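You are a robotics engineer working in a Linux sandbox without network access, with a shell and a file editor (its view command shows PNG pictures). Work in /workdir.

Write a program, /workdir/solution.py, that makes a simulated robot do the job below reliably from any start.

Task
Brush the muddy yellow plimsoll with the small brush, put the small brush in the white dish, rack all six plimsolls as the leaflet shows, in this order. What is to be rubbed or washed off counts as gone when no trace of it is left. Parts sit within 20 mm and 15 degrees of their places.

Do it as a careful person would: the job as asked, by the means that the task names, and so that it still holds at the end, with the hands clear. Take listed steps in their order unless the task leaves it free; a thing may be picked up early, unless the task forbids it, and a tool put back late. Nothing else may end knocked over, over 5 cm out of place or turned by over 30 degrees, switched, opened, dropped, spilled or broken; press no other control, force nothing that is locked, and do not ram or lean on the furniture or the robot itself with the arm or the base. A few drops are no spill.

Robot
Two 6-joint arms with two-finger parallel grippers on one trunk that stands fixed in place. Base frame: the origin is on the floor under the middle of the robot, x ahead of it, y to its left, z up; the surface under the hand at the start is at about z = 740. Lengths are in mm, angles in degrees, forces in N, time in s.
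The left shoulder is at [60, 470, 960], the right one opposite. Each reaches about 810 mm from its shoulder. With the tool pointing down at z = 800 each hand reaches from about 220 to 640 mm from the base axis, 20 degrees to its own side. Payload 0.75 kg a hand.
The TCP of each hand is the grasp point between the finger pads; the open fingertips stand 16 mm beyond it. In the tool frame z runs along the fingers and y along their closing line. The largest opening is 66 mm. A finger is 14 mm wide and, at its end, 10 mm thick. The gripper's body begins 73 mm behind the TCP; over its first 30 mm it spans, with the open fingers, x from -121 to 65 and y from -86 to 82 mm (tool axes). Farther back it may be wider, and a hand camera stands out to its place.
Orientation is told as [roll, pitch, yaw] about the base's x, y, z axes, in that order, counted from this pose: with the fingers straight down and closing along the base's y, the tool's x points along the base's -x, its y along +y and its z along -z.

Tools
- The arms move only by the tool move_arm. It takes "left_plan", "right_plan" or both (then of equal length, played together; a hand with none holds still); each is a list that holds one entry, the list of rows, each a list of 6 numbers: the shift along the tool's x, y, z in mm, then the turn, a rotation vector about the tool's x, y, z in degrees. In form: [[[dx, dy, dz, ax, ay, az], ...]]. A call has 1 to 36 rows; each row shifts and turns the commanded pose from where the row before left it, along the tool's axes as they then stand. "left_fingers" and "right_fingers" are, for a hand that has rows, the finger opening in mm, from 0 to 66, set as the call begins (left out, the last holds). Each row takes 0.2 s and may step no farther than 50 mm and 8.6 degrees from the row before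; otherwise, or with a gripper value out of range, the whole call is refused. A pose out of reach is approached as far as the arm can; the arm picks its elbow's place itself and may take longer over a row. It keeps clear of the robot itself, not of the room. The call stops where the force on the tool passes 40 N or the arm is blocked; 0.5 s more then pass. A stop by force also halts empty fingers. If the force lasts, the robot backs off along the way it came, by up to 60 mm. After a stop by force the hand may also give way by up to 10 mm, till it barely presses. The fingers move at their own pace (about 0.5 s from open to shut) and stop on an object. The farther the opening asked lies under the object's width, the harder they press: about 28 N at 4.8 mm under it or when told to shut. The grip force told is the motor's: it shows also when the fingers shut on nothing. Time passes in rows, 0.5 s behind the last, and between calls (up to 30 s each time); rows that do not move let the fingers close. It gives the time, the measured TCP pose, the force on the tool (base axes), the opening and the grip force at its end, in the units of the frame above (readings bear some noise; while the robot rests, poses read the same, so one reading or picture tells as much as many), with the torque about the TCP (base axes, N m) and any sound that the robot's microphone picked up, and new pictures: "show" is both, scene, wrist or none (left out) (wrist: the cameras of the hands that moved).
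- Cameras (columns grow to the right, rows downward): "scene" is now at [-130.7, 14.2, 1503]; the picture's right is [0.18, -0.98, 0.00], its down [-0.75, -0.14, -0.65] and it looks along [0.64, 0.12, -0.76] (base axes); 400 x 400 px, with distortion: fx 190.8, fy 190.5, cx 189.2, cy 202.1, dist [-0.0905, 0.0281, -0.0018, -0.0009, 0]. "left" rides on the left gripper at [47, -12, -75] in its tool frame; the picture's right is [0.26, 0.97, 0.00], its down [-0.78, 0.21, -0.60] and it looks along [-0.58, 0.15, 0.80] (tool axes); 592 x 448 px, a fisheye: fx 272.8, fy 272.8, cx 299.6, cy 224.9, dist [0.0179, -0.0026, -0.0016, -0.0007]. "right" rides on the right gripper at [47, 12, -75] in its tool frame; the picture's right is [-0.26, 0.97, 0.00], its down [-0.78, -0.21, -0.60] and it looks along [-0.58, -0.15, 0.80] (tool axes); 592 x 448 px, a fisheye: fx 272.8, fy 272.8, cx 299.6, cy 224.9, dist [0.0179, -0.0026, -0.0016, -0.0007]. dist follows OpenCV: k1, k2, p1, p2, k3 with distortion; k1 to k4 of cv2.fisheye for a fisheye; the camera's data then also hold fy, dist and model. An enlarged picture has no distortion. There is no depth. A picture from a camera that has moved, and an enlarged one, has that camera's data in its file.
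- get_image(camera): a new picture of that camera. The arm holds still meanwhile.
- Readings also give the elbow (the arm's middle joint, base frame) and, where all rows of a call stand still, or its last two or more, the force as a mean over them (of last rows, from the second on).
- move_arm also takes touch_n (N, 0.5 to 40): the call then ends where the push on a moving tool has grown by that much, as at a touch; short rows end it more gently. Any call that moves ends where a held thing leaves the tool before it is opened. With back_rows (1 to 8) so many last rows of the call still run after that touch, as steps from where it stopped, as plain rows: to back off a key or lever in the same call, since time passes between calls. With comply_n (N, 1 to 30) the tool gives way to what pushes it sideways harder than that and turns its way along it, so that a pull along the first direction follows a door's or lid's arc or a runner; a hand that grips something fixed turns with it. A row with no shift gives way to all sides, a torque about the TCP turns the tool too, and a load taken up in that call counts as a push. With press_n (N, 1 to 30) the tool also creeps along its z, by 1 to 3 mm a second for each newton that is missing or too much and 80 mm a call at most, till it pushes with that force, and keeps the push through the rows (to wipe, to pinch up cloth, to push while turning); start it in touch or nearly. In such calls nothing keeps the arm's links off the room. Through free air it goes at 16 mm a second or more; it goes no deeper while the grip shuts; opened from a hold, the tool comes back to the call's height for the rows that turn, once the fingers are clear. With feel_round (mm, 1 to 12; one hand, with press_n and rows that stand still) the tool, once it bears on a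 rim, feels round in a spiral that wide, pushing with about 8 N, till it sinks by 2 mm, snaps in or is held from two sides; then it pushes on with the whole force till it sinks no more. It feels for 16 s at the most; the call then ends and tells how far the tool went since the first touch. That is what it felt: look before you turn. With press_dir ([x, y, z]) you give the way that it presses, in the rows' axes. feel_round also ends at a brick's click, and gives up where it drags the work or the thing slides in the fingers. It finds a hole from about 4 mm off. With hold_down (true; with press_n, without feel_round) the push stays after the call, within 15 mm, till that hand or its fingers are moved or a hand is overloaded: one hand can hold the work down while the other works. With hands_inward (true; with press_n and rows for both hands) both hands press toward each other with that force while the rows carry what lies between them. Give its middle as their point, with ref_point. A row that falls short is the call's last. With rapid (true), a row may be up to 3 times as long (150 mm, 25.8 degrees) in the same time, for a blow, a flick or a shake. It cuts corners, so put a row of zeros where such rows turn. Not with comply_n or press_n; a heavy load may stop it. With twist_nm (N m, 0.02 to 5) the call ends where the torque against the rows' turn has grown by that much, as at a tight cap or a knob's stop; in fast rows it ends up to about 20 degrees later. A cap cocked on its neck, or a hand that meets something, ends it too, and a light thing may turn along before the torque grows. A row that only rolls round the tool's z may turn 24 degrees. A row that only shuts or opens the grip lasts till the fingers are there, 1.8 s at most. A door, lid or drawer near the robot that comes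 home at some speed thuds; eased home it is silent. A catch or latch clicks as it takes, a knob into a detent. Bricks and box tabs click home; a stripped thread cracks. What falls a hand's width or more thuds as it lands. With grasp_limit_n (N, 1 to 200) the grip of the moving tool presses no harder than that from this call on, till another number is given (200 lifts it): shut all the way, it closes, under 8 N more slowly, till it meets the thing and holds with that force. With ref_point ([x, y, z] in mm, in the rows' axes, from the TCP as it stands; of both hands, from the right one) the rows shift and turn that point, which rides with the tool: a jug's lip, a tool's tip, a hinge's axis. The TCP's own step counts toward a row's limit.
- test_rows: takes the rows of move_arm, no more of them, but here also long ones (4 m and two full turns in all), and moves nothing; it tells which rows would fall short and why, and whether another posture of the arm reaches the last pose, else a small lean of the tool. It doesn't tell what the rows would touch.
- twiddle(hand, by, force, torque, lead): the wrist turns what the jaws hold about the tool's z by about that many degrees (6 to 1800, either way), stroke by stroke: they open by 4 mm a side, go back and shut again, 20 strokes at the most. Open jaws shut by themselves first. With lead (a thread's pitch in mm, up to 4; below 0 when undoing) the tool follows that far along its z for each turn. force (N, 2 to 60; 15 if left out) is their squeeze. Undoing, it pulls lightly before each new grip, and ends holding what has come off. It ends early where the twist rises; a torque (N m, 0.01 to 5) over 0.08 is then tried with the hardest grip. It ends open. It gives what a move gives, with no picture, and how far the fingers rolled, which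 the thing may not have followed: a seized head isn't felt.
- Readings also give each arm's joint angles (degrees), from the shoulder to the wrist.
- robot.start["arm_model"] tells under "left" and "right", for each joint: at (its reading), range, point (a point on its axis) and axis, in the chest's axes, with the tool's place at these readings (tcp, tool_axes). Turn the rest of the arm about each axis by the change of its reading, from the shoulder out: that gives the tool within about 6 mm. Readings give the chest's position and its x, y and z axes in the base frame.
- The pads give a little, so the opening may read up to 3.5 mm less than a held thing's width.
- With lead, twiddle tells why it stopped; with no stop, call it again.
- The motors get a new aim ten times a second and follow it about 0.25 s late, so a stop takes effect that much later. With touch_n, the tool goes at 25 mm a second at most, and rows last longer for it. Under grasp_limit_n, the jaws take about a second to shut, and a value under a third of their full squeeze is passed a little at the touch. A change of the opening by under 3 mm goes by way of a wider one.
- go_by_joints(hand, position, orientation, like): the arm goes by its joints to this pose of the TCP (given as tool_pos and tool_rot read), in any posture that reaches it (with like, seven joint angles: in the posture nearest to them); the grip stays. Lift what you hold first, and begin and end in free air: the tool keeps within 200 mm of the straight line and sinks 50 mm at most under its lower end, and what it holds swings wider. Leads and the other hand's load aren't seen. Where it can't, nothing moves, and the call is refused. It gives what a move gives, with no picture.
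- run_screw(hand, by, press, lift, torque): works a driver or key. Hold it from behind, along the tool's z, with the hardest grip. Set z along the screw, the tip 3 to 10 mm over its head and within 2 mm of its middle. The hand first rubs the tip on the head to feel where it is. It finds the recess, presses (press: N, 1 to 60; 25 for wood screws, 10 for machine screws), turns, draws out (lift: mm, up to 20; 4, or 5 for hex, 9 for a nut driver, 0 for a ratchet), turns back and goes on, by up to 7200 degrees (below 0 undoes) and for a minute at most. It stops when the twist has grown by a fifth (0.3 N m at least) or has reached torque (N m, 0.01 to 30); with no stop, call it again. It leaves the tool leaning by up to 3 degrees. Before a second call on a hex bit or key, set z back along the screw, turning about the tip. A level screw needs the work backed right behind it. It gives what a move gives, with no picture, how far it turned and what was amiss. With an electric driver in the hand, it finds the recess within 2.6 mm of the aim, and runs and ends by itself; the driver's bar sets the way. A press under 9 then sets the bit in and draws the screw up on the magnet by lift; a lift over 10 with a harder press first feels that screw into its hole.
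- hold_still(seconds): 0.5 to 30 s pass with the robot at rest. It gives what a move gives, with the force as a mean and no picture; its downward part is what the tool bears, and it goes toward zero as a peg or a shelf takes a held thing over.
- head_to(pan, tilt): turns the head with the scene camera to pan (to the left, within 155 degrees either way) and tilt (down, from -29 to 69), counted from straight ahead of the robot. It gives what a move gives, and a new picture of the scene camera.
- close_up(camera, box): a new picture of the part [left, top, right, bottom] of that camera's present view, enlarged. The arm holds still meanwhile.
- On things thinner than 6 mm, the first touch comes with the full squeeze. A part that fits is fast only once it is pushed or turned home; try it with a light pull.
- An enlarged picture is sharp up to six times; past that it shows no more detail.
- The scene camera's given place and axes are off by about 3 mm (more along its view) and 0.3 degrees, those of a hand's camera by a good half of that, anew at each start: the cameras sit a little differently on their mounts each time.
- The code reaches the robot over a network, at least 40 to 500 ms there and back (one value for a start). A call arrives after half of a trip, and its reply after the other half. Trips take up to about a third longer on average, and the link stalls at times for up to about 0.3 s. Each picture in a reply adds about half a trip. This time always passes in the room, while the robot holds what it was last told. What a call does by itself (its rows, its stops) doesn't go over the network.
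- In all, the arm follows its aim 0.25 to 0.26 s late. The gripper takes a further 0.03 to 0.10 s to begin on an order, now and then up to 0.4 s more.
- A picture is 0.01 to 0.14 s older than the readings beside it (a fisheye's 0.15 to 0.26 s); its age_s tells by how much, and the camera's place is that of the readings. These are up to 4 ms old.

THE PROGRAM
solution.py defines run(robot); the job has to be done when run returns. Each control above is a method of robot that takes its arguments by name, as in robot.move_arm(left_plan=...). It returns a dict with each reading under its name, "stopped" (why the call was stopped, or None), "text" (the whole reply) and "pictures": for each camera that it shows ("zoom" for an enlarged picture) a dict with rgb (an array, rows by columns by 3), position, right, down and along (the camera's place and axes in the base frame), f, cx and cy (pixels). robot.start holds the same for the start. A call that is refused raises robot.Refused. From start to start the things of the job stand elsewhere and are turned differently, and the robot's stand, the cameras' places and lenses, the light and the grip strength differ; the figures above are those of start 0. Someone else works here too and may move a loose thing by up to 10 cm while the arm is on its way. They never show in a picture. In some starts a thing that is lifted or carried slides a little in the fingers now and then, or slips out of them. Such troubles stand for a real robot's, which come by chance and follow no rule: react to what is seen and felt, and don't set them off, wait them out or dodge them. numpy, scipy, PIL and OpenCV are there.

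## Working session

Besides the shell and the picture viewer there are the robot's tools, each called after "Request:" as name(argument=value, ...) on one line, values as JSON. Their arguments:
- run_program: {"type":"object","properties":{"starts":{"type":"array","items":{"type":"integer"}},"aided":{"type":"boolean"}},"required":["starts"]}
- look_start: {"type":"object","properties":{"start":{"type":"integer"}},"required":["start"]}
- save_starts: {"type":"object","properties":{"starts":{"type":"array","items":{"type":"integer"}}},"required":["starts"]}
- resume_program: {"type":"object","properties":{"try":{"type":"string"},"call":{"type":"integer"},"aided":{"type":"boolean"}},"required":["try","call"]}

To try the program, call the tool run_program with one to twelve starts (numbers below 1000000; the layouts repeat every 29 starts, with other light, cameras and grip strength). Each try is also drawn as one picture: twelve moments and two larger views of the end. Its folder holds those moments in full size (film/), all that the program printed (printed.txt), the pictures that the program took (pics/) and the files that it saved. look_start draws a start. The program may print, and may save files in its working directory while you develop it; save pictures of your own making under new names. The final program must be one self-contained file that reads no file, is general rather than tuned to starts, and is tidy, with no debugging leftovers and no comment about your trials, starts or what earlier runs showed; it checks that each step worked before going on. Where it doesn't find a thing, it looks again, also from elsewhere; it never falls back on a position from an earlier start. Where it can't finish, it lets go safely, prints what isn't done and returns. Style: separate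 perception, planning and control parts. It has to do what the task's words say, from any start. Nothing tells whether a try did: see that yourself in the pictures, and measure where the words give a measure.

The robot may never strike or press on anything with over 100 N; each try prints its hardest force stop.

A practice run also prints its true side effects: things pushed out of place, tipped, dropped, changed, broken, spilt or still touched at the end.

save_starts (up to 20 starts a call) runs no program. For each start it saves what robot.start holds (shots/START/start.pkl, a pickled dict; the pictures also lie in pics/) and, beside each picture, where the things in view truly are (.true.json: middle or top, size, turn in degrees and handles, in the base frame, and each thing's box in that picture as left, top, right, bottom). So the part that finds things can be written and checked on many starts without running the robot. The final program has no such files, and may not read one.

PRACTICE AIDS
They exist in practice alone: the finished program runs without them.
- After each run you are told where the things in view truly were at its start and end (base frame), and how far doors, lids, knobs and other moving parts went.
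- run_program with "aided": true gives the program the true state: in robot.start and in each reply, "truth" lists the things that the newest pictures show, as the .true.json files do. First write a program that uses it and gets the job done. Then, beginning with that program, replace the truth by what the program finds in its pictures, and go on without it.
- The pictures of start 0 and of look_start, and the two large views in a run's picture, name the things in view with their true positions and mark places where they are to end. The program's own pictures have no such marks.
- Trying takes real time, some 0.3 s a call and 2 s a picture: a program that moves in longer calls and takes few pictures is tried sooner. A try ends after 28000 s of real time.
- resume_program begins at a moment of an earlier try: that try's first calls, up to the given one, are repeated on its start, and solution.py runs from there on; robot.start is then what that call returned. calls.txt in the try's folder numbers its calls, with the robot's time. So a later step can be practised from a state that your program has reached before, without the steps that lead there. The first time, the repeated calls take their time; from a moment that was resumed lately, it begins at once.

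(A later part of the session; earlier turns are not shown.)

View /workdir/dev/m.png

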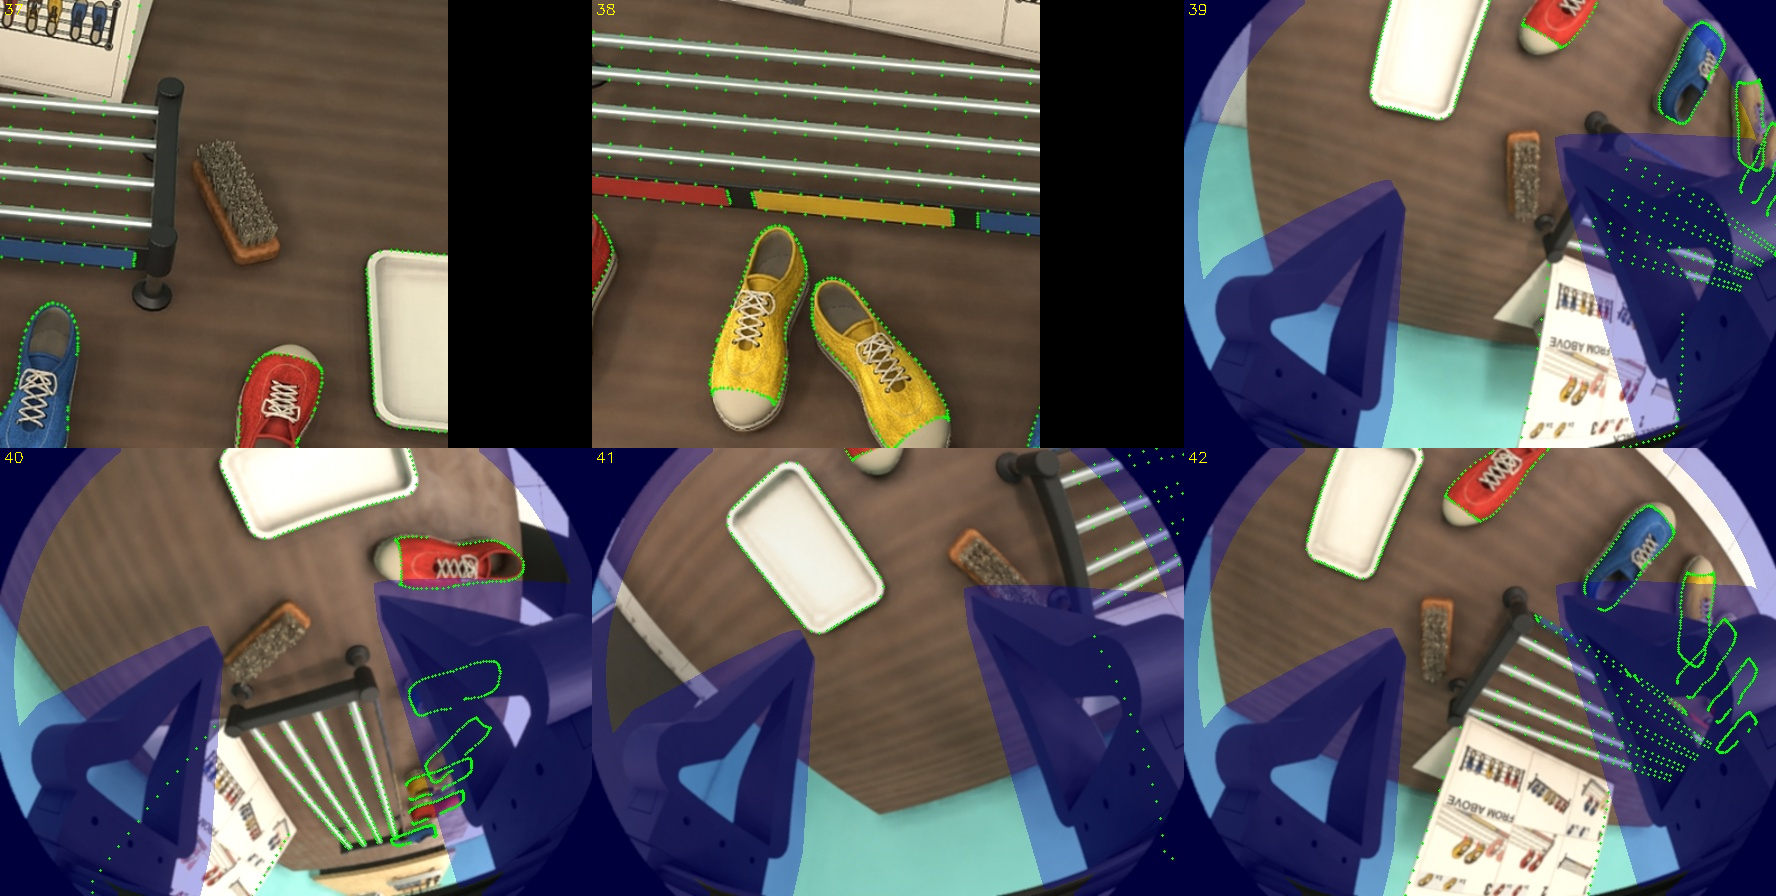

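```bash
cd /workdir; ls; wc -l src/*.py; cat dev/build.sh; cat dev/e0.py dev/e2.py; cat dev/sub.py
```

```text
__pycache__
bak
dev
pics
runs
shots
solution.py
src
start0
   223 src/p1_geometry.py
   263 src/p2_shapes.py
   501 src/p3_perception.py
   412 src/p4a_planning.py
   217 src/p4b_pushing.py
   426 src/p5_control.py
   205 src/p6_job.py
  2247 total
#!/bin/bash
cd /workdir; cat src/p*.py > dev/lib.py
if [ -n "$1" ]; then cat dev/lib.py dev/debug.py "$1" > solution.py; else cp dev/lib.py solution.py; fi
python3 -m py_compile solution.py

def resumed(robot):
    robot = Spy(robot)
    r = robot.move_arm(left_plan=[[STILL]], right_plan=[[STILL]], show='both')
    robot.start = r
    return robot
def run(robot):
    robot = resumed(robot); job = Job(robot)
    for n in TIPPED: job.world.last_seen[n] = np.array([350., 0, 740])
    job.brushing.clean_looks = 2
    job.persist(job.take_stock, 4)
def sub(path, old, new, count=1):
    s = open(path).read()
    assert s.count(old) >= 1, (path, old)
    open(path, 'w').write(s.replace(old, new) if count == 0 else s.replace(old, new, count))
g='src/p1_geometry.py'; sh='src/p2_shapes.py'; w='src/p3_perception.py'; p='src/p4a_planning.py'; b='src/p4b_pushing.py'; c='src/p5_control.py'; j='src/p6_job.py'
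```

```bash
cd /workdir; cat src/p6_job.py
```

```text
# =============================================================================
# The job
# =============================================================================

GOALS = {"brush": [Place("dish", flat(0, 0, DISH_FLOOR, yaw)) for yaw in (0, 180)],
         **{name: [Place("rack", RACK.place_of(shoe))] for name, shoe in PLIMSOLLS.items()}}


class Job:
    def __init__(self, robot):
        self.robot, self.world = robot, World()
        self.planner = Planner(self.world)
        self.motion = Motion(robot, self.world, self.planner)
        self.lookout = Lookout(robot, self.world, self.planner, self.motion)
        self.handling = Handling(self.world, self.planner, self.motion, self.lookout)
        self.calibrated, self.muddy, self.brushing = set(), None, Brushing()

    def steps(self):
        return ([("find everything", self.take_stock), ("brush the muddy plimsoll", self.brush_shoe),
                 ("put the brush in the dish", partial(self.put_away, "brush"))]
                + [(f"rack the {colour} plimsolls", partial(self.rack_pair, colour)) for colour in COLOURS]
                + [("see that all is in its place", self.look_over)])

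    def persist(self, step, tries=8):
        """Do a step; after trouble, take stock and go on with it from how things then are."""
        for attempt in range(tries):
            try:
                if attempt:
                    self.recover()
                step()
                return True
            except (Trouble, self.robot.Refused) as trouble:
                print("trouble:", trouble)
        return False

    def recover(self):
        for hand in HANDS:
            self.planner.setbacks.append((hand, self.world.tool(hand)))
            self.handling.withdraw(hand)
        self.take_stock()

    def take_stock(self):
        """Know where everything is, and stand up what has tipped over."""
        for _ in range(4):
            self.find_all()
            tipped = [name for name, thing in self.world.things.items()
                      if isinstance(thing.shape, Tipped) and not self.in_place(name)]
            if not tipped:
                return
            self.stand_up(tipped[0])
        raise Trouble(f"the {tipped[0]} does not stay upright")

    def find_all(self):
        """Find the things that aren't known, and the arms' errors."""
        for hand in HANDS:
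            if not self.world.held_by(hand):
                self.motion.arms[hand].opening = FULLY_OPEN
            self.motion.park(hand)
        self.lookout.survey()
        if "rack" in self.lookout.missing():
            raise Trouble("the rack was not found")
        for hand in sorted(set(HANDS) - self.calibrated):
            self.motion.park(other(hand))
            self.lookout.calibrate(hand)
            self.calibrated.add(hand)
        if set(self.lookout.missing()) - {"leaflet"}:
            self.empty_hands()
            self.lookout.roam(HANDS)
        if self.world.ground is None:
            self.world.note_ground()

    def empty_hands(self):
        for hand in HANDS:
            self.handling.set_aside(hand)

    def make_room(self, name):
        """Push a thing, if need be, to where the fingers get round it."""
        for _ in range(10):
            if self.planner.taking(name, self.planner.options(name)).min() < 5:
                return
            push = PushPlanner(self.planner, name).plan()
            if push is None:
                return
            self.motion.park(other(push.hand))
            self.handling.push(name, push)

    def take(self, name, leg):
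        """Get a thing into the hand that is to carry it along a leg."""
        if leg.hand is None:
            raise Trouble(f"no way was found to move the {name}")
        self.motion.park(other(leg.hand))
        if not self.world.held_by(leg.hand):
            self.handling.pick(leg.hand, name, leg.grasp)

    def stand_up(self, name):
        self.empty_hands()
        self.make_room(name)
        if isinstance(self.world.things[name].shape, Tipped):
            leg = self.planner.righting_leg(name)
            self.take(name, leg)
            self.handling.roll_up(leg.hand, name, leg.place)

    def fetch(self, name, goals):
        """Get a thing into a hand that can bring it to one of the goals; returns that last leg."""
        for _ in range(4):
            self.make_room(name)
            if isinstance(self.world.things[name].shape, Tipped):
                raise Trouble(f"the {name} lies on its side")
            leg = self.planner.next_leg(name, goals())
            self.take(name, leg)
            if leg.final:
                return leg
            self.handling.place(leg.hand, name, leg.place)
        raise Trouble(f"the {name} gets no nearer to its place")

    def move(self, name, goals):
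        leg = self.fetch(name, lambda: goals)
        self.handling.place(leg.hand, name, leg.place)

    def fetch_brush(self):
        """Get the brush into a hand that can brush with it, moving the shoe first if that is easier."""
        places = partial(self.planner.brushing_places, self.muddy)
        if self.world.things["brush"].hand:
            leg = self.planner.straight_leg("brush", self.planner.options("brush")[:1], 0, places(), HARDLY)
            if leg.hand:
                return leg
        self.empty_hands()
        self.make_room("brush")
        stop = self.planner.brushing_stop(self.muddy)
        if stop:
            self.move(self.muddy, [stop])
        return self.fetch("brush", places)

    def brush_shoe(self):
        """Brush the toe a few strokes at a time, and look at it after each touch."""
        brushing = self.brushing
        if self.muddy is None:
            yellow = [name for name, shoe in PLIMSOLLS.items() if shoe.colour == "yellow"]
            self.muddy = max(yellow, key=self.lookout.mud_from_head)
        while not brushing.done():
            if brushing.touches > 24:
                raise Trouble("mud still shows on the plimsoll")
            leg = self.fetch_brush()
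            if brushing.mud is None:
                self.motion.travel(leg.hand, raised(self.handling.tool_for("brush", leg.place), HOVER))
                brushing.mud = self.lookout.mud(leg.hand, self.muddy)
            before = self.world.pose(self.muddy)
            self.handling.scrub(leg.hand, leg.place, brushing.depth)
            brushing.note(self.lookout.mud(leg.hand, self.muddy), toe_shift(before, self.world.pose(self.muddy)))

    def in_place(self, name):
        """Whether the brushing is done and the brush lies within the dish, or a shoe stands in its place."""
        world, thing = self.world, self.world.things[name]
        if thing.hand:
            return False
        if name == "brush":
            outline = carry(inverse(world.pose("dish")) @ world.pose(name), thing.shape.skin) * (1, 1, 0)
            return self.brushing.done() and DISH.solids[0].distance(outline + (0, 0, 8)).max() < -3
        far, turned = gap(GOALS[name][0].where(world), world.pose(name))
        return thing.shape is SHAPES[name] and far < 12 and turned < 10

    def put_away(self, name):
        if not self.in_place(name):
            self.move(name, GOALS[name])
        if not self.in_place(name):
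            raise Trouble(f"the {name} has not stayed in its place")

    def rack_pair(self, colour):
        """Rack the two shoes of a colour: first one that is held, else the one nearer to its place."""
        def way(name):
            far = gap(GOALS[name][0].where(self.world), self.world.pose(name))[0]
            return 0 if self.world.things[name].hand else far

        for name in sorted((name for name, shoe in PLIMSOLLS.items() if shoe.colour == colour), key=way):
            self.put_away(name)

    def look_over(self):
        """With the hands clear, see that everything is in its place, and put back what isn't."""
        for _ in range(3):
            self.take_stock()
            astray = sorted((name for name in GOALS if not self.in_place(name)),
                            key=lambda name: not self.world.things[name].hand)
            if not astray:
                return
            for name in astray:
                self.put_away(name)
        raise Trouble("things do not stay in their places")

    def give_up(self):
        """Set down whatever is held, and take the hands out of the way."""
        for hand in HANDS:
            self.persist(partial(self.handling.set_aside, hand), 2)
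            self.persist(partial(self.motion.park, hand), 2)


def run(robot):
    job = Job(robot)
    steps = job.steps()
    for done, (title, step) in enumerate(steps):
        if not job.persist(step):
            job.give_up()
            print("Not done:", "; ".join(title for title, _ in steps[done:]))
            return
    print("The job is done.")
```

```bash
cd /workdir; cat src/p5_control.py
```

```text
# =============================================================================
# Control: the arms
# =============================================================================

BRISK, CAREFUL, SCRUBBING, CREEPING = 35.0, 14.0, 10.0, 5.0      # mm a row
MOST_ROWS, STILL = 36, [0.0] * 6
SUNK = 10.0     # how far a thing that has slid is taken to hang below its first hold


def between(a, b):
    """Joint angles in small steps from a, exclusive, to b."""
    return np.linspace(a, b, int(abs(b - a).max() / 0.5) + 2)[1:]


class Arm:
    """Turns joint paths into rows, leading each joint by the lag that its friction causes."""

    def __init__(self, hand):
        self.hand, self.opening, self.opening_sent = hand, FULLY_OPEN, None
        self.learnt = np.zeros((2, 6))

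    def lag(self, joints):
        """Command less reading when running forwards and backwards; the shoulder's grows with the reach."""
        reach = np.hypot(*(tool_at(self.hand, joints) - SHOULDER[self.hand])[:2, 3]) / 500
        return self.learnt + [[0.1, 0.35 - 0.7 * reach, 0.15, 0.2, 0.2, 0.2],
                              [-0.1, -0.25 - 1.55 * reach, -0.7, -0.2, -0.25, -0.2]]

    def rest_at(self, stance, stopped):
        """Take the command to be where the arm stands; after a stop that is only roughly so."""
        self.aim, self.aimed, self.run, self.stopped = stance.tool, stance.joints, np.zeros(6), stopped

    def rows(self, stance, path, pace):
        """Rows along the waypoints, of at most `pace` mm each and slowing down at the end."""
        aims, lead, self.run = [self.aimed], self.aimed - stance.joints, np.zeros(6)
        way = np.zeros(6)
        for a, b in zip([stance.joints] + path, path):
            self.run = np.where(self.run * (b - a) < 0, 0, self.run) + b - a
            way = np.where(abs(self.run) > 0.15, np.sign(self.run), way)
            aims += list(between(a, b) + np.select([way > 0, way < 0], self.lag(b), lead))
        fine = [self.aim] + [tool_at(self.hand, joints) for a, b in zip(aims, aims[1:]) for joints in between(a, b)]
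        steps = np.array([gap(a, b) for a, b in zip(fine, fine[1:])])
        done = np.r_[0, np.cumsum(np.maximum(steps[:, 0] / pace, steps[:, 1] / min(7.5, pace / 3)))]
        sizes = np.r_[0.5, np.ones(max(0, int(done[-1]))), 0.5, 0.2]
        rows = []
        for place in np.interp(np.cumsum(sizes) / sizes.sum() * done[-1], done, np.arange(len(fine))):
            k = min(int(place), len(fine) - 2)
            aim = blend(fine[k], fine[k + 1], place - k)
            rows.append(step_between(self.aim, aim).tolist())
            self.aim = aim
        self.aimed = aims[-1]
        return rows

    def learn(self, stance):
        """Joints that have just run some way show their lag in that direction."""
        surplus = self.aimed - stance.joints - self.lag(stance.joints)
        self.learnt = np.clip(self.learnt + np.array([self.run > 0.8, self.run < -0.8]) * surplus / 2, -0.7, 0.7)


class Motion:
    """Moves the hands and keeps the world's record of how they stand."""

    def __init__(self, robot, world, planner):
        self.robot, self.world, self.planner = robot, world, planner
        self.arms = {hand: Arm(hand) for hand in HANDS}
        self.note(robot.start)
        for hand in HANDS:
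            self.take_over(hand)

    def note(self, reply):
        self.reading, self.world.stances = reply, {hand: Stance(reply, hand) for hand in HANDS}

    def take_over(self, hand):
        """Send an arm to where it stands, which makes its commanded pose known."""
        position, orientation, joints = (list(self.reading[f"{hand}_{key}"])
                                         for key in ("tool_pos", "tool_rot", "joint angles"))
        self.arms[hand].rest_at(self.world.stances[hand], stopped=False)
        self.note(self.robot.go_by_joints(hand=hand, position=position, orientation=orientation, like=joints))

    def send(self, hand, rows, **options):
        arm = self.arms[hand]
        for first in range(0, len(rows), MOST_ROWS):
            orders = {f"{hand}_plan": [rows[first:first + MOST_ROWS]]}
            if arm.opening != arm.opening_sent:
                orders[f"{hand}_fingers"] = arm.opening_sent = float(arm.opening)
            reply = self.robot.move_arm(**orders, **options)
            self.note(reply)
            if reply["stopped"] or "out of reach" in reply["text"]:
                arm.rest_at(self.world.stances[hand], stopped=True)
                raise Trouble(f"the {hand} arm stopped: {reply['stopped'] or 'out of reach'}")
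        return reply

    def follow(self, hand, path, pace, free=True):
        """Go along joint waypoints; only moves through free air tell the joints' lag."""
        arm = self.arms[hand]
        self.send(hand, arm.rows(self.world.stances[hand], path, pace) + [STILL] * 2)
        if free and not arm.stopped:
            arm.learn(self.world.stances[hand])

    def travel(self, hand, tool):
        self.follow(hand, self.planner.route(hand, tool, self.arms[hand].opening), BRISK)

    def slide(self, hand, tool, pace=CAREFUL, free=True):
        self.follow(hand, self.planner.line(hand, [tool]), pace, free)

    def settle(self, hand, tool, pace=CAREFUL):
        """Go straight to a pose, and correct once if the hand is not there."""
        for _ in range(2):
            self.slide(hand, tool, pace)
            miss = gap(self.world.tool(hand), tool)[0]
            if miss > 12:
                raise Trouble(f"the {hand} hand is held up {miss:.0f} mm short of its aim")
            if miss < 3.5:
                return

    def fingers(self, hand, opening):
        self.arms[hand].opening = opening
        self.send(hand, [STILL] * 4)
        return self.world.stances[hand].opening

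    def rise(self, hand, but=()):
        """Draw the hand and its load up, sliding out first from under whatever is above them."""
        aside = self.planner.way_up(hand, but)
        if aside is None and self.world.held_by(hand):
            raise Trouble(f"the {self.world.held_by(hand)} can't be lifted from where it is")
        if aside is not None and max(gap(aside, self.world.tool(hand))) > 1:
            self.slide(hand, raised(aside, 1), CREEPING, free=False)
        self.slide(hand, raised(self.world.tool(hand), HOVER))

    def park(self, hand):
        pose = self.planner.out_of_the_way(hand)
        if gap(self.world.tool(hand), pose)[0] > 40:
            self.travel(hand, pose)


# =============================================================================
# Control: the cameras
# =============================================================================

WORK_AREA = grid((170, 760), (-520, 720), [TABLE_Z])


class Lookout:
    """Takes pictures and keeps the world up to date with them."""

    def __init__(self, robot, world, planner, motion):
        self.robot, self.world, self.planner, self.motion = robot, world, planner, motion
        self.head = View("scene", robot.start["pictures"]["scene"], world.stances)
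        for hand in HANDS:
            camera = View(hand, robot.start["pictures"][hand], world.stances).pose
            world.mounts[hand] = inverse(pose_read(robot.start, hand)) @ camera

    def from_hand(self, hand):
        return self.world.view(hand, self.motion.send(hand, [STILL], show="wrist")["pictures"][hand])

    def zoom(self, whole, points, least):
        """An enlarged square of a camera's picture around the points, at least so many pixels wide."""
        pixels = whole.pixels(carry(inverse(self.world.camera(whole)), points))
        size = np.array(whole.rgb.shape[1::-1])
        side = min(max(least, np.ptp(pixels, axis=0).max()), size.min())
        corner = np.clip((pixels.min(0) + pixels.max(0) - side) / 2, 0, size - side)
        reply = self.robot.close_up(camera=whole.camera, box=[int(v) for v in (*corner, *(corner + side))])
        return self.world.view(whole.camera, reply["pictures"]["zoom"])

    def close_view(self, point, taken):
        """The sharpest picture of a place from the head; one already taken, if it is well inside that."""
        for view in taken:
            pixel = view.pixels(carry(inverse(self.world.camera(view)), point))
            if abs(pixel / view.rgb.shape[1::-1] - 0.5).max() < 0.24:
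                return view
        taken.append(self.zoom(self.head, [point], 66))
        return taken[-1]

    def missing(self):
        return [name for name in SHAPES if name not in self.world.things]

    def find_from_head(self, name, overview, taken):
        world, tried = self.world, []
        if name in ("rack", "leaflet"):
            return world.search(overview, name, 0.5)
        for shape, level in world.rests(name):
            for guess in world.guesses(overview, name, shape, level):
                view = self.close_view(guess[:3, 3], taken)
                if view not in tried and world.search(view, name, 0.76):
                    return True
                tried.append(view)
        return False

    def survey(self):
        """From the head: forget what is gone from its place, and seek all that isn't known."""
        world, taken = self.world, []
        for name in [name for name, thing in world.things.items() if thing.shape not in (RACK, LEAFLET)]:
            if not world.things[name].hand:
                world.loosen(name, World.NUDGED)
                if world.observe(self.close_view(world.pose(name)[:3, 3], taken)).lacks(name):
                    world.forget(name)
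        if self.missing():
            overview, seen = self.zoom(self.head, WORK_AREA, 100), len(taken)
            for name in self.missing():
                self.find_from_head(name, overview, taken)
            for view in taken[seen:]:
                world.observe(view)

    def seek_in(self, view):
        """Seek all that is missing in a hand's picture."""
        for name in self.missing():
            if name != "leaflet":
                self.world.search(view, name, 0.76)
        return not set(self.missing()) - {"leaflet"}

    def roam(self, hands):
        """Seek what is missing with the hands' cameras: where it last was, then along the rack."""
        world = self.world
        spots = [world.last_seen[name] for name in self.missing() if name in world.last_seen]
        spots += list(carry(world.pose("rack"), grid((0, -170), (-220, 220, 0, -400, 400), [0])))
        for spot in spots:
            hand = min(hands, key=lambda hand: np.linalg.norm(SHOULDER[hand][:3, 3] - spot))
            self.motion.park(other(hand))
            for tool in self.planner.lookouts(hand, spot):
                self.motion.travel(hand, tool)
                view = self.from_hand(hand)
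                world.observe(view)
                if self.seek_in(view):
                    return
        raise Trouble("not found: the " + " and the ".join(self.missing()))

    def calibrate(self, hand):
        """Learn an arm's errors, by looking from three sides at the shoes nearest to it."""
        spots = sorted((self.world.pose(name)[:3, 3] for name in PLIMSOLLS if name in self.world.things),
                       key=lambda spot: np.linalg.norm(spot - SHOULDER[hand][:3, 3]))
        known = 0
        for tool in self.planner.lookouts(hand, np.mean(spots[:3] or [self.world.pose("rack")[:3, 3]], axis=0)):
            self.motion.travel(hand, tool)
            view = self.from_hand(hand)
            known += bool(self.world.observe(view) if known else self.world.calibrate(view))
        if known < 2:
            raise Trouble(f"the {hand} camera's pictures don't match the head's")

    def check(self, hand, name, needed=True):
        """Look with the hand: a thing, and those near the hand, have to be where they are thought to be."""
        world, view = self.world, self.from_hand(hand)
        fit = world.follow(view, name)
        if world.things[name].hand and fit.share(name) < 0.4:
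            world.things[name].loose = True
            raise Trouble(f"the {name} can't be made out in the {hand} hand")
        gone = [key for key, thing in world.things.items() if thing.shape not in (RACK, LEAFLET) and not thing.hand
                and (not fit.shows(key) if key == name and needed else
                     fit.lacks(key) and np.linalg.norm((world.pose(key) - world.tool(hand))[:2, 3]) < 150)]
        if gone:
            for key in gone:
                world.forget(key)
            self.seek_in(view)
            raise Trouble("not where it was: the " + " and the ".join(gone))
        return view

    def mud_from_head(self, name):
        """How much mud the head's camera sees on a shoe's toe, with the hands out of the way."""
        for hand in HANDS:
            self.motion.park(hand)
        view = self.close_view(self.world.pose(name)[:3, 3], [])
        if not self.world.follow(view, name).shows(name):
            raise Trouble(f"the {name} is not where it was")
        return self.world.mud(view, name)

    def mud(self, hand, name):
        """Find where a shoe has got to, and how much mud there is on its toe: with a hand's camera if it can."""
        world = self.world
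        for _ in range(2):
            expected, viewpoint = world.pose(name), self.planner.viewpoint(hand, name)
            if viewpoint is None:
                break
            self.motion.travel(hand, viewpoint)
            whole = self.check(hand, name)
            close = self.zoom(whole, carry(world.pose(name), grid((5, 90), (-40, 40), [27])), 75)
            if world.observe(close).shows(name) and toe_shift(expected, world.pose(name)) < 10:
                return world.mud(close, name)
        return self.mud_from_head(name)


# =============================================================================
# Control: pushing, taking, brushing and leaving
# =============================================================================

class Handling:
    def __init__(self, world, planner, motion, lookout):
        self.world, self.planner, self.motion, self.lookout = world, planner, motion, lookout
        self.grips, self.widths = {}, {}    # per hand, as the fingers shut

    def push(self, name, push):
        """Come down beside a thing, push it, and see where it has got to."""
        world, motion, hand, before = self.world, self.motion, push.hand, self.world.pose(name)
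        motion.arms[hand].opening = push.opening
        motion.travel(hand, raised(push.start, HOVER))
        world.loosen(name, World.NUDGED)
        for height in (48, 0):
            self.lookout.check(hand, name, needed=False)
            if max(gap(before, world.pose(name))) > 4:
                return
            motion.settle(hand, raised(push.start, height))
        motion.slide(hand, push.end, CREEPING, free=False)
        world.put(name, world.things[name].shape, push.outcome, World.UNKNOWN)
        motion.slide(hand, blend(push.end, push.start, min(1, 5 / gap(push.end, push.start)[0])), CREEPING, free=False)
        motion.rise(hand, [name])
        world.forget(name)
        motion.fingers(hand, FULLY_OPEN)
        if not self.lookout.seek_in(self.lookout.from_hand(hand)):
            self.lookout.roam([hand])

    def pick(self, hand, name, grasp):
        """Come down on a thing, looking on the way, shut the fingers on it and lift it."""
        world, motion = self.world, self.motion
        shape, before = world.things[name].shape, world.pose(name)
        motion.arms[hand].opening = shape.width + PLAY
        motion.travel(hand, raised(before @ grasp, HOVER))
        world.loosen(name, World.NUDGED)
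        for height in (38, 0):
            self.lookout.check(hand, name)
            if max(gap(before, world.pose(name))) > 8:
                raise Trouble(f"the {name} lies otherwise than was thought")
            motion.settle(hand, raised(world.pose(name) @ grasp, height))
        pose, width = world.pose(name), motion.fingers(hand, 0)
        if abs(width - shape.width) > 9:
            raise Trouble(f"the fingers shut to {width:.0f} mm on the {name}")
        self.grips[hand], self.widths[hand] = inverse(world.tool(hand)) @ pose, width
        world.put(name, shape, self.grips[hand], World.IN_HAND, hand)
        motion.rise(hand)
        self.check_hold(hand, name, 3)

    def check_hold(self, hand, name, play):
        """Look at a held thing; the fingers must not have shut by more than some play since they took it."""
        if self.world.stances[hand].opening < self.widths[hand] - play:
            self.world.things[name].loose = True
            raise Trouble(f"the {name} has slid in the {hand} hand")
        self.lookout.check(hand, name)

    def tool_for(self, name, place):
        return place.where(self.world) @ inverse(self.world.grip(name))

    def lower(self, hand, name, place, heights):
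        """Bring a held thing over a place and down by stages, looking before each."""
        for height in heights:
            self.check_hold(hand, name, 6)
            self.motion.settle(hand, raised(self.tool_for(name, place), height))

    def let_go(self, hand):
        """Open the fingers a little and draw them up."""
        world, name = self.world, self.world.held_by(hand)
        pose = world.pose(name)
        self.motion.fingers(hand, min(FULLY_OPEN, world.stances[hand].opening + 12))
        world.put(name, world.things[name].shape, flat(*pose[:3, 3], yaw_of(pose)), World.LET_GO)
        self.motion.slide(hand, raised(world.tool(hand), HOVER))

    def place(self, hand, name, place):
        self.motion.travel(hand, raised(self.tool_for(name, place), HOVER))
        self.lower(hand, name, place, (30, 7))
        self.motion.slide(hand, raised(self.tool_for(name, place), -1), CREEPING, free=False)
        self.let_go(hand)
        self.lookout.check(hand, name)

    def roll_up(self, hand, name, place):
        """Set a thing down nearly upright and draw the hand off sideways; the upper finger tips it the rest."""
        world, motion = self.world, self.motion
        motion.travel(hand, raised(self.tool_for(name, place), HOVER))
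        motion.settle(hand, self.tool_for(name, place))
        motion.slide(hand, raised(world.tool(hand), -self.planner.headroom(hand)), CREEPING, free=False)
        motion.fingers(hand, world.stances[hand].opening + 8)
        world.forget(name)
        away = shift(*place.where(world)[:3, :3] @ place.sweep[-1]) @ world.tool(hand)
        motion.slide(hand, raised(away, 2), CREEPING, free=False)
        motion.slide(hand, raised(away, HOVER))

    def scrub(self, hand, place, depth):
        """Bear on a place with the bristles and go to and fro; the soft joints turn depth into force."""
        self.motion.travel(hand, raised(self.tool_for("brush", place), 40))
        self.lower(hand, "brush", place, [12])
        tool, along = raised(self.tool_for("brush", place), -depth), place.where(self.world)[:3, X] * STROKE
        self.motion.slide(hand, tool, CREEPING, free=False)
        self.world.loosen(place.base, World.SHOVED)
        strokes = [shift(*along * side) @ tool for side in (1, -1) * 3 + (0,)]
        self.motion.follow(hand, self.planner.line(hand, strokes), SCRUBBING, free=False)
        self.motion.slide(hand, raised(tool, depth + 40))

    def set_down(self, hand):
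        """Lower what the hand holds till it lands, and let go; a thing that has swung levels itself."""
        name = self.world.held_by(hand)
        self.motion.slide(hand, raised(self.world.tool(hand), -self.planner.headroom(hand)), SCRUBBING, free=False)
        self.let_go(hand)
        self.world.forget(name)

    def rescue(self, hand, name):
        """Get a thing that may fall onto the table, by the shortest way and without relying on pictures."""
        world = self.world
        world.things[name] = replace(world.things[name], anchor=self.grips[hand] @ shift(z=-SUNK))
        world.reset(name, World.IN_HAND)
        if world.pose(name)[Z, 3] - self.planner.headroom(hand) > TABLE_Z + 10:
            place = self.planner.place_nearby(name)
            if place:
                self.motion.travel(hand, raised(self.tool_for(name, place), HOVER))
        self.set_down(hand)

    def set_aside(self, hand):
        """Put what the hand holds down in a free place nearby."""
        name = self.world.held_by(hand)
        place = self.planner.place_nearby(name) if name else None
        if place:
            self.place(hand, name, place)
        elif name:
            self.set_down(hand)

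    def withdraw(self, hand):
        """After trouble: see to what the hand has lost or is losing, free the fingers, and get clear."""
        world, motion, name = self.world, self.motion, self.world.held_by(hand)
        if name and world.stances[hand].opening < 15:
            print(f"the {name} has slipped out of the {hand} hand")
            world.forget(name)
        elif name and world.things[name].loose:
            self.rescue(hand, name)
        elif name and self.planner.way_up(hand) is None:
            self.set_down(hand)
        name, opening = world.held_by(hand), world.stances[hand].opening
        if not name and motion.arms[hand].opening < opening - 3:
            motion.fingers(hand, min(FULLY_OPEN, opening + 12))
        if self.planner.obstacles([name]).clearance(world.tool(hand), self.planner.bulk(hand, opening), 40) < 35:
            motion.rise(hand)
        if motion.arms[hand].stopped:
            motion.take_over(hand)
```

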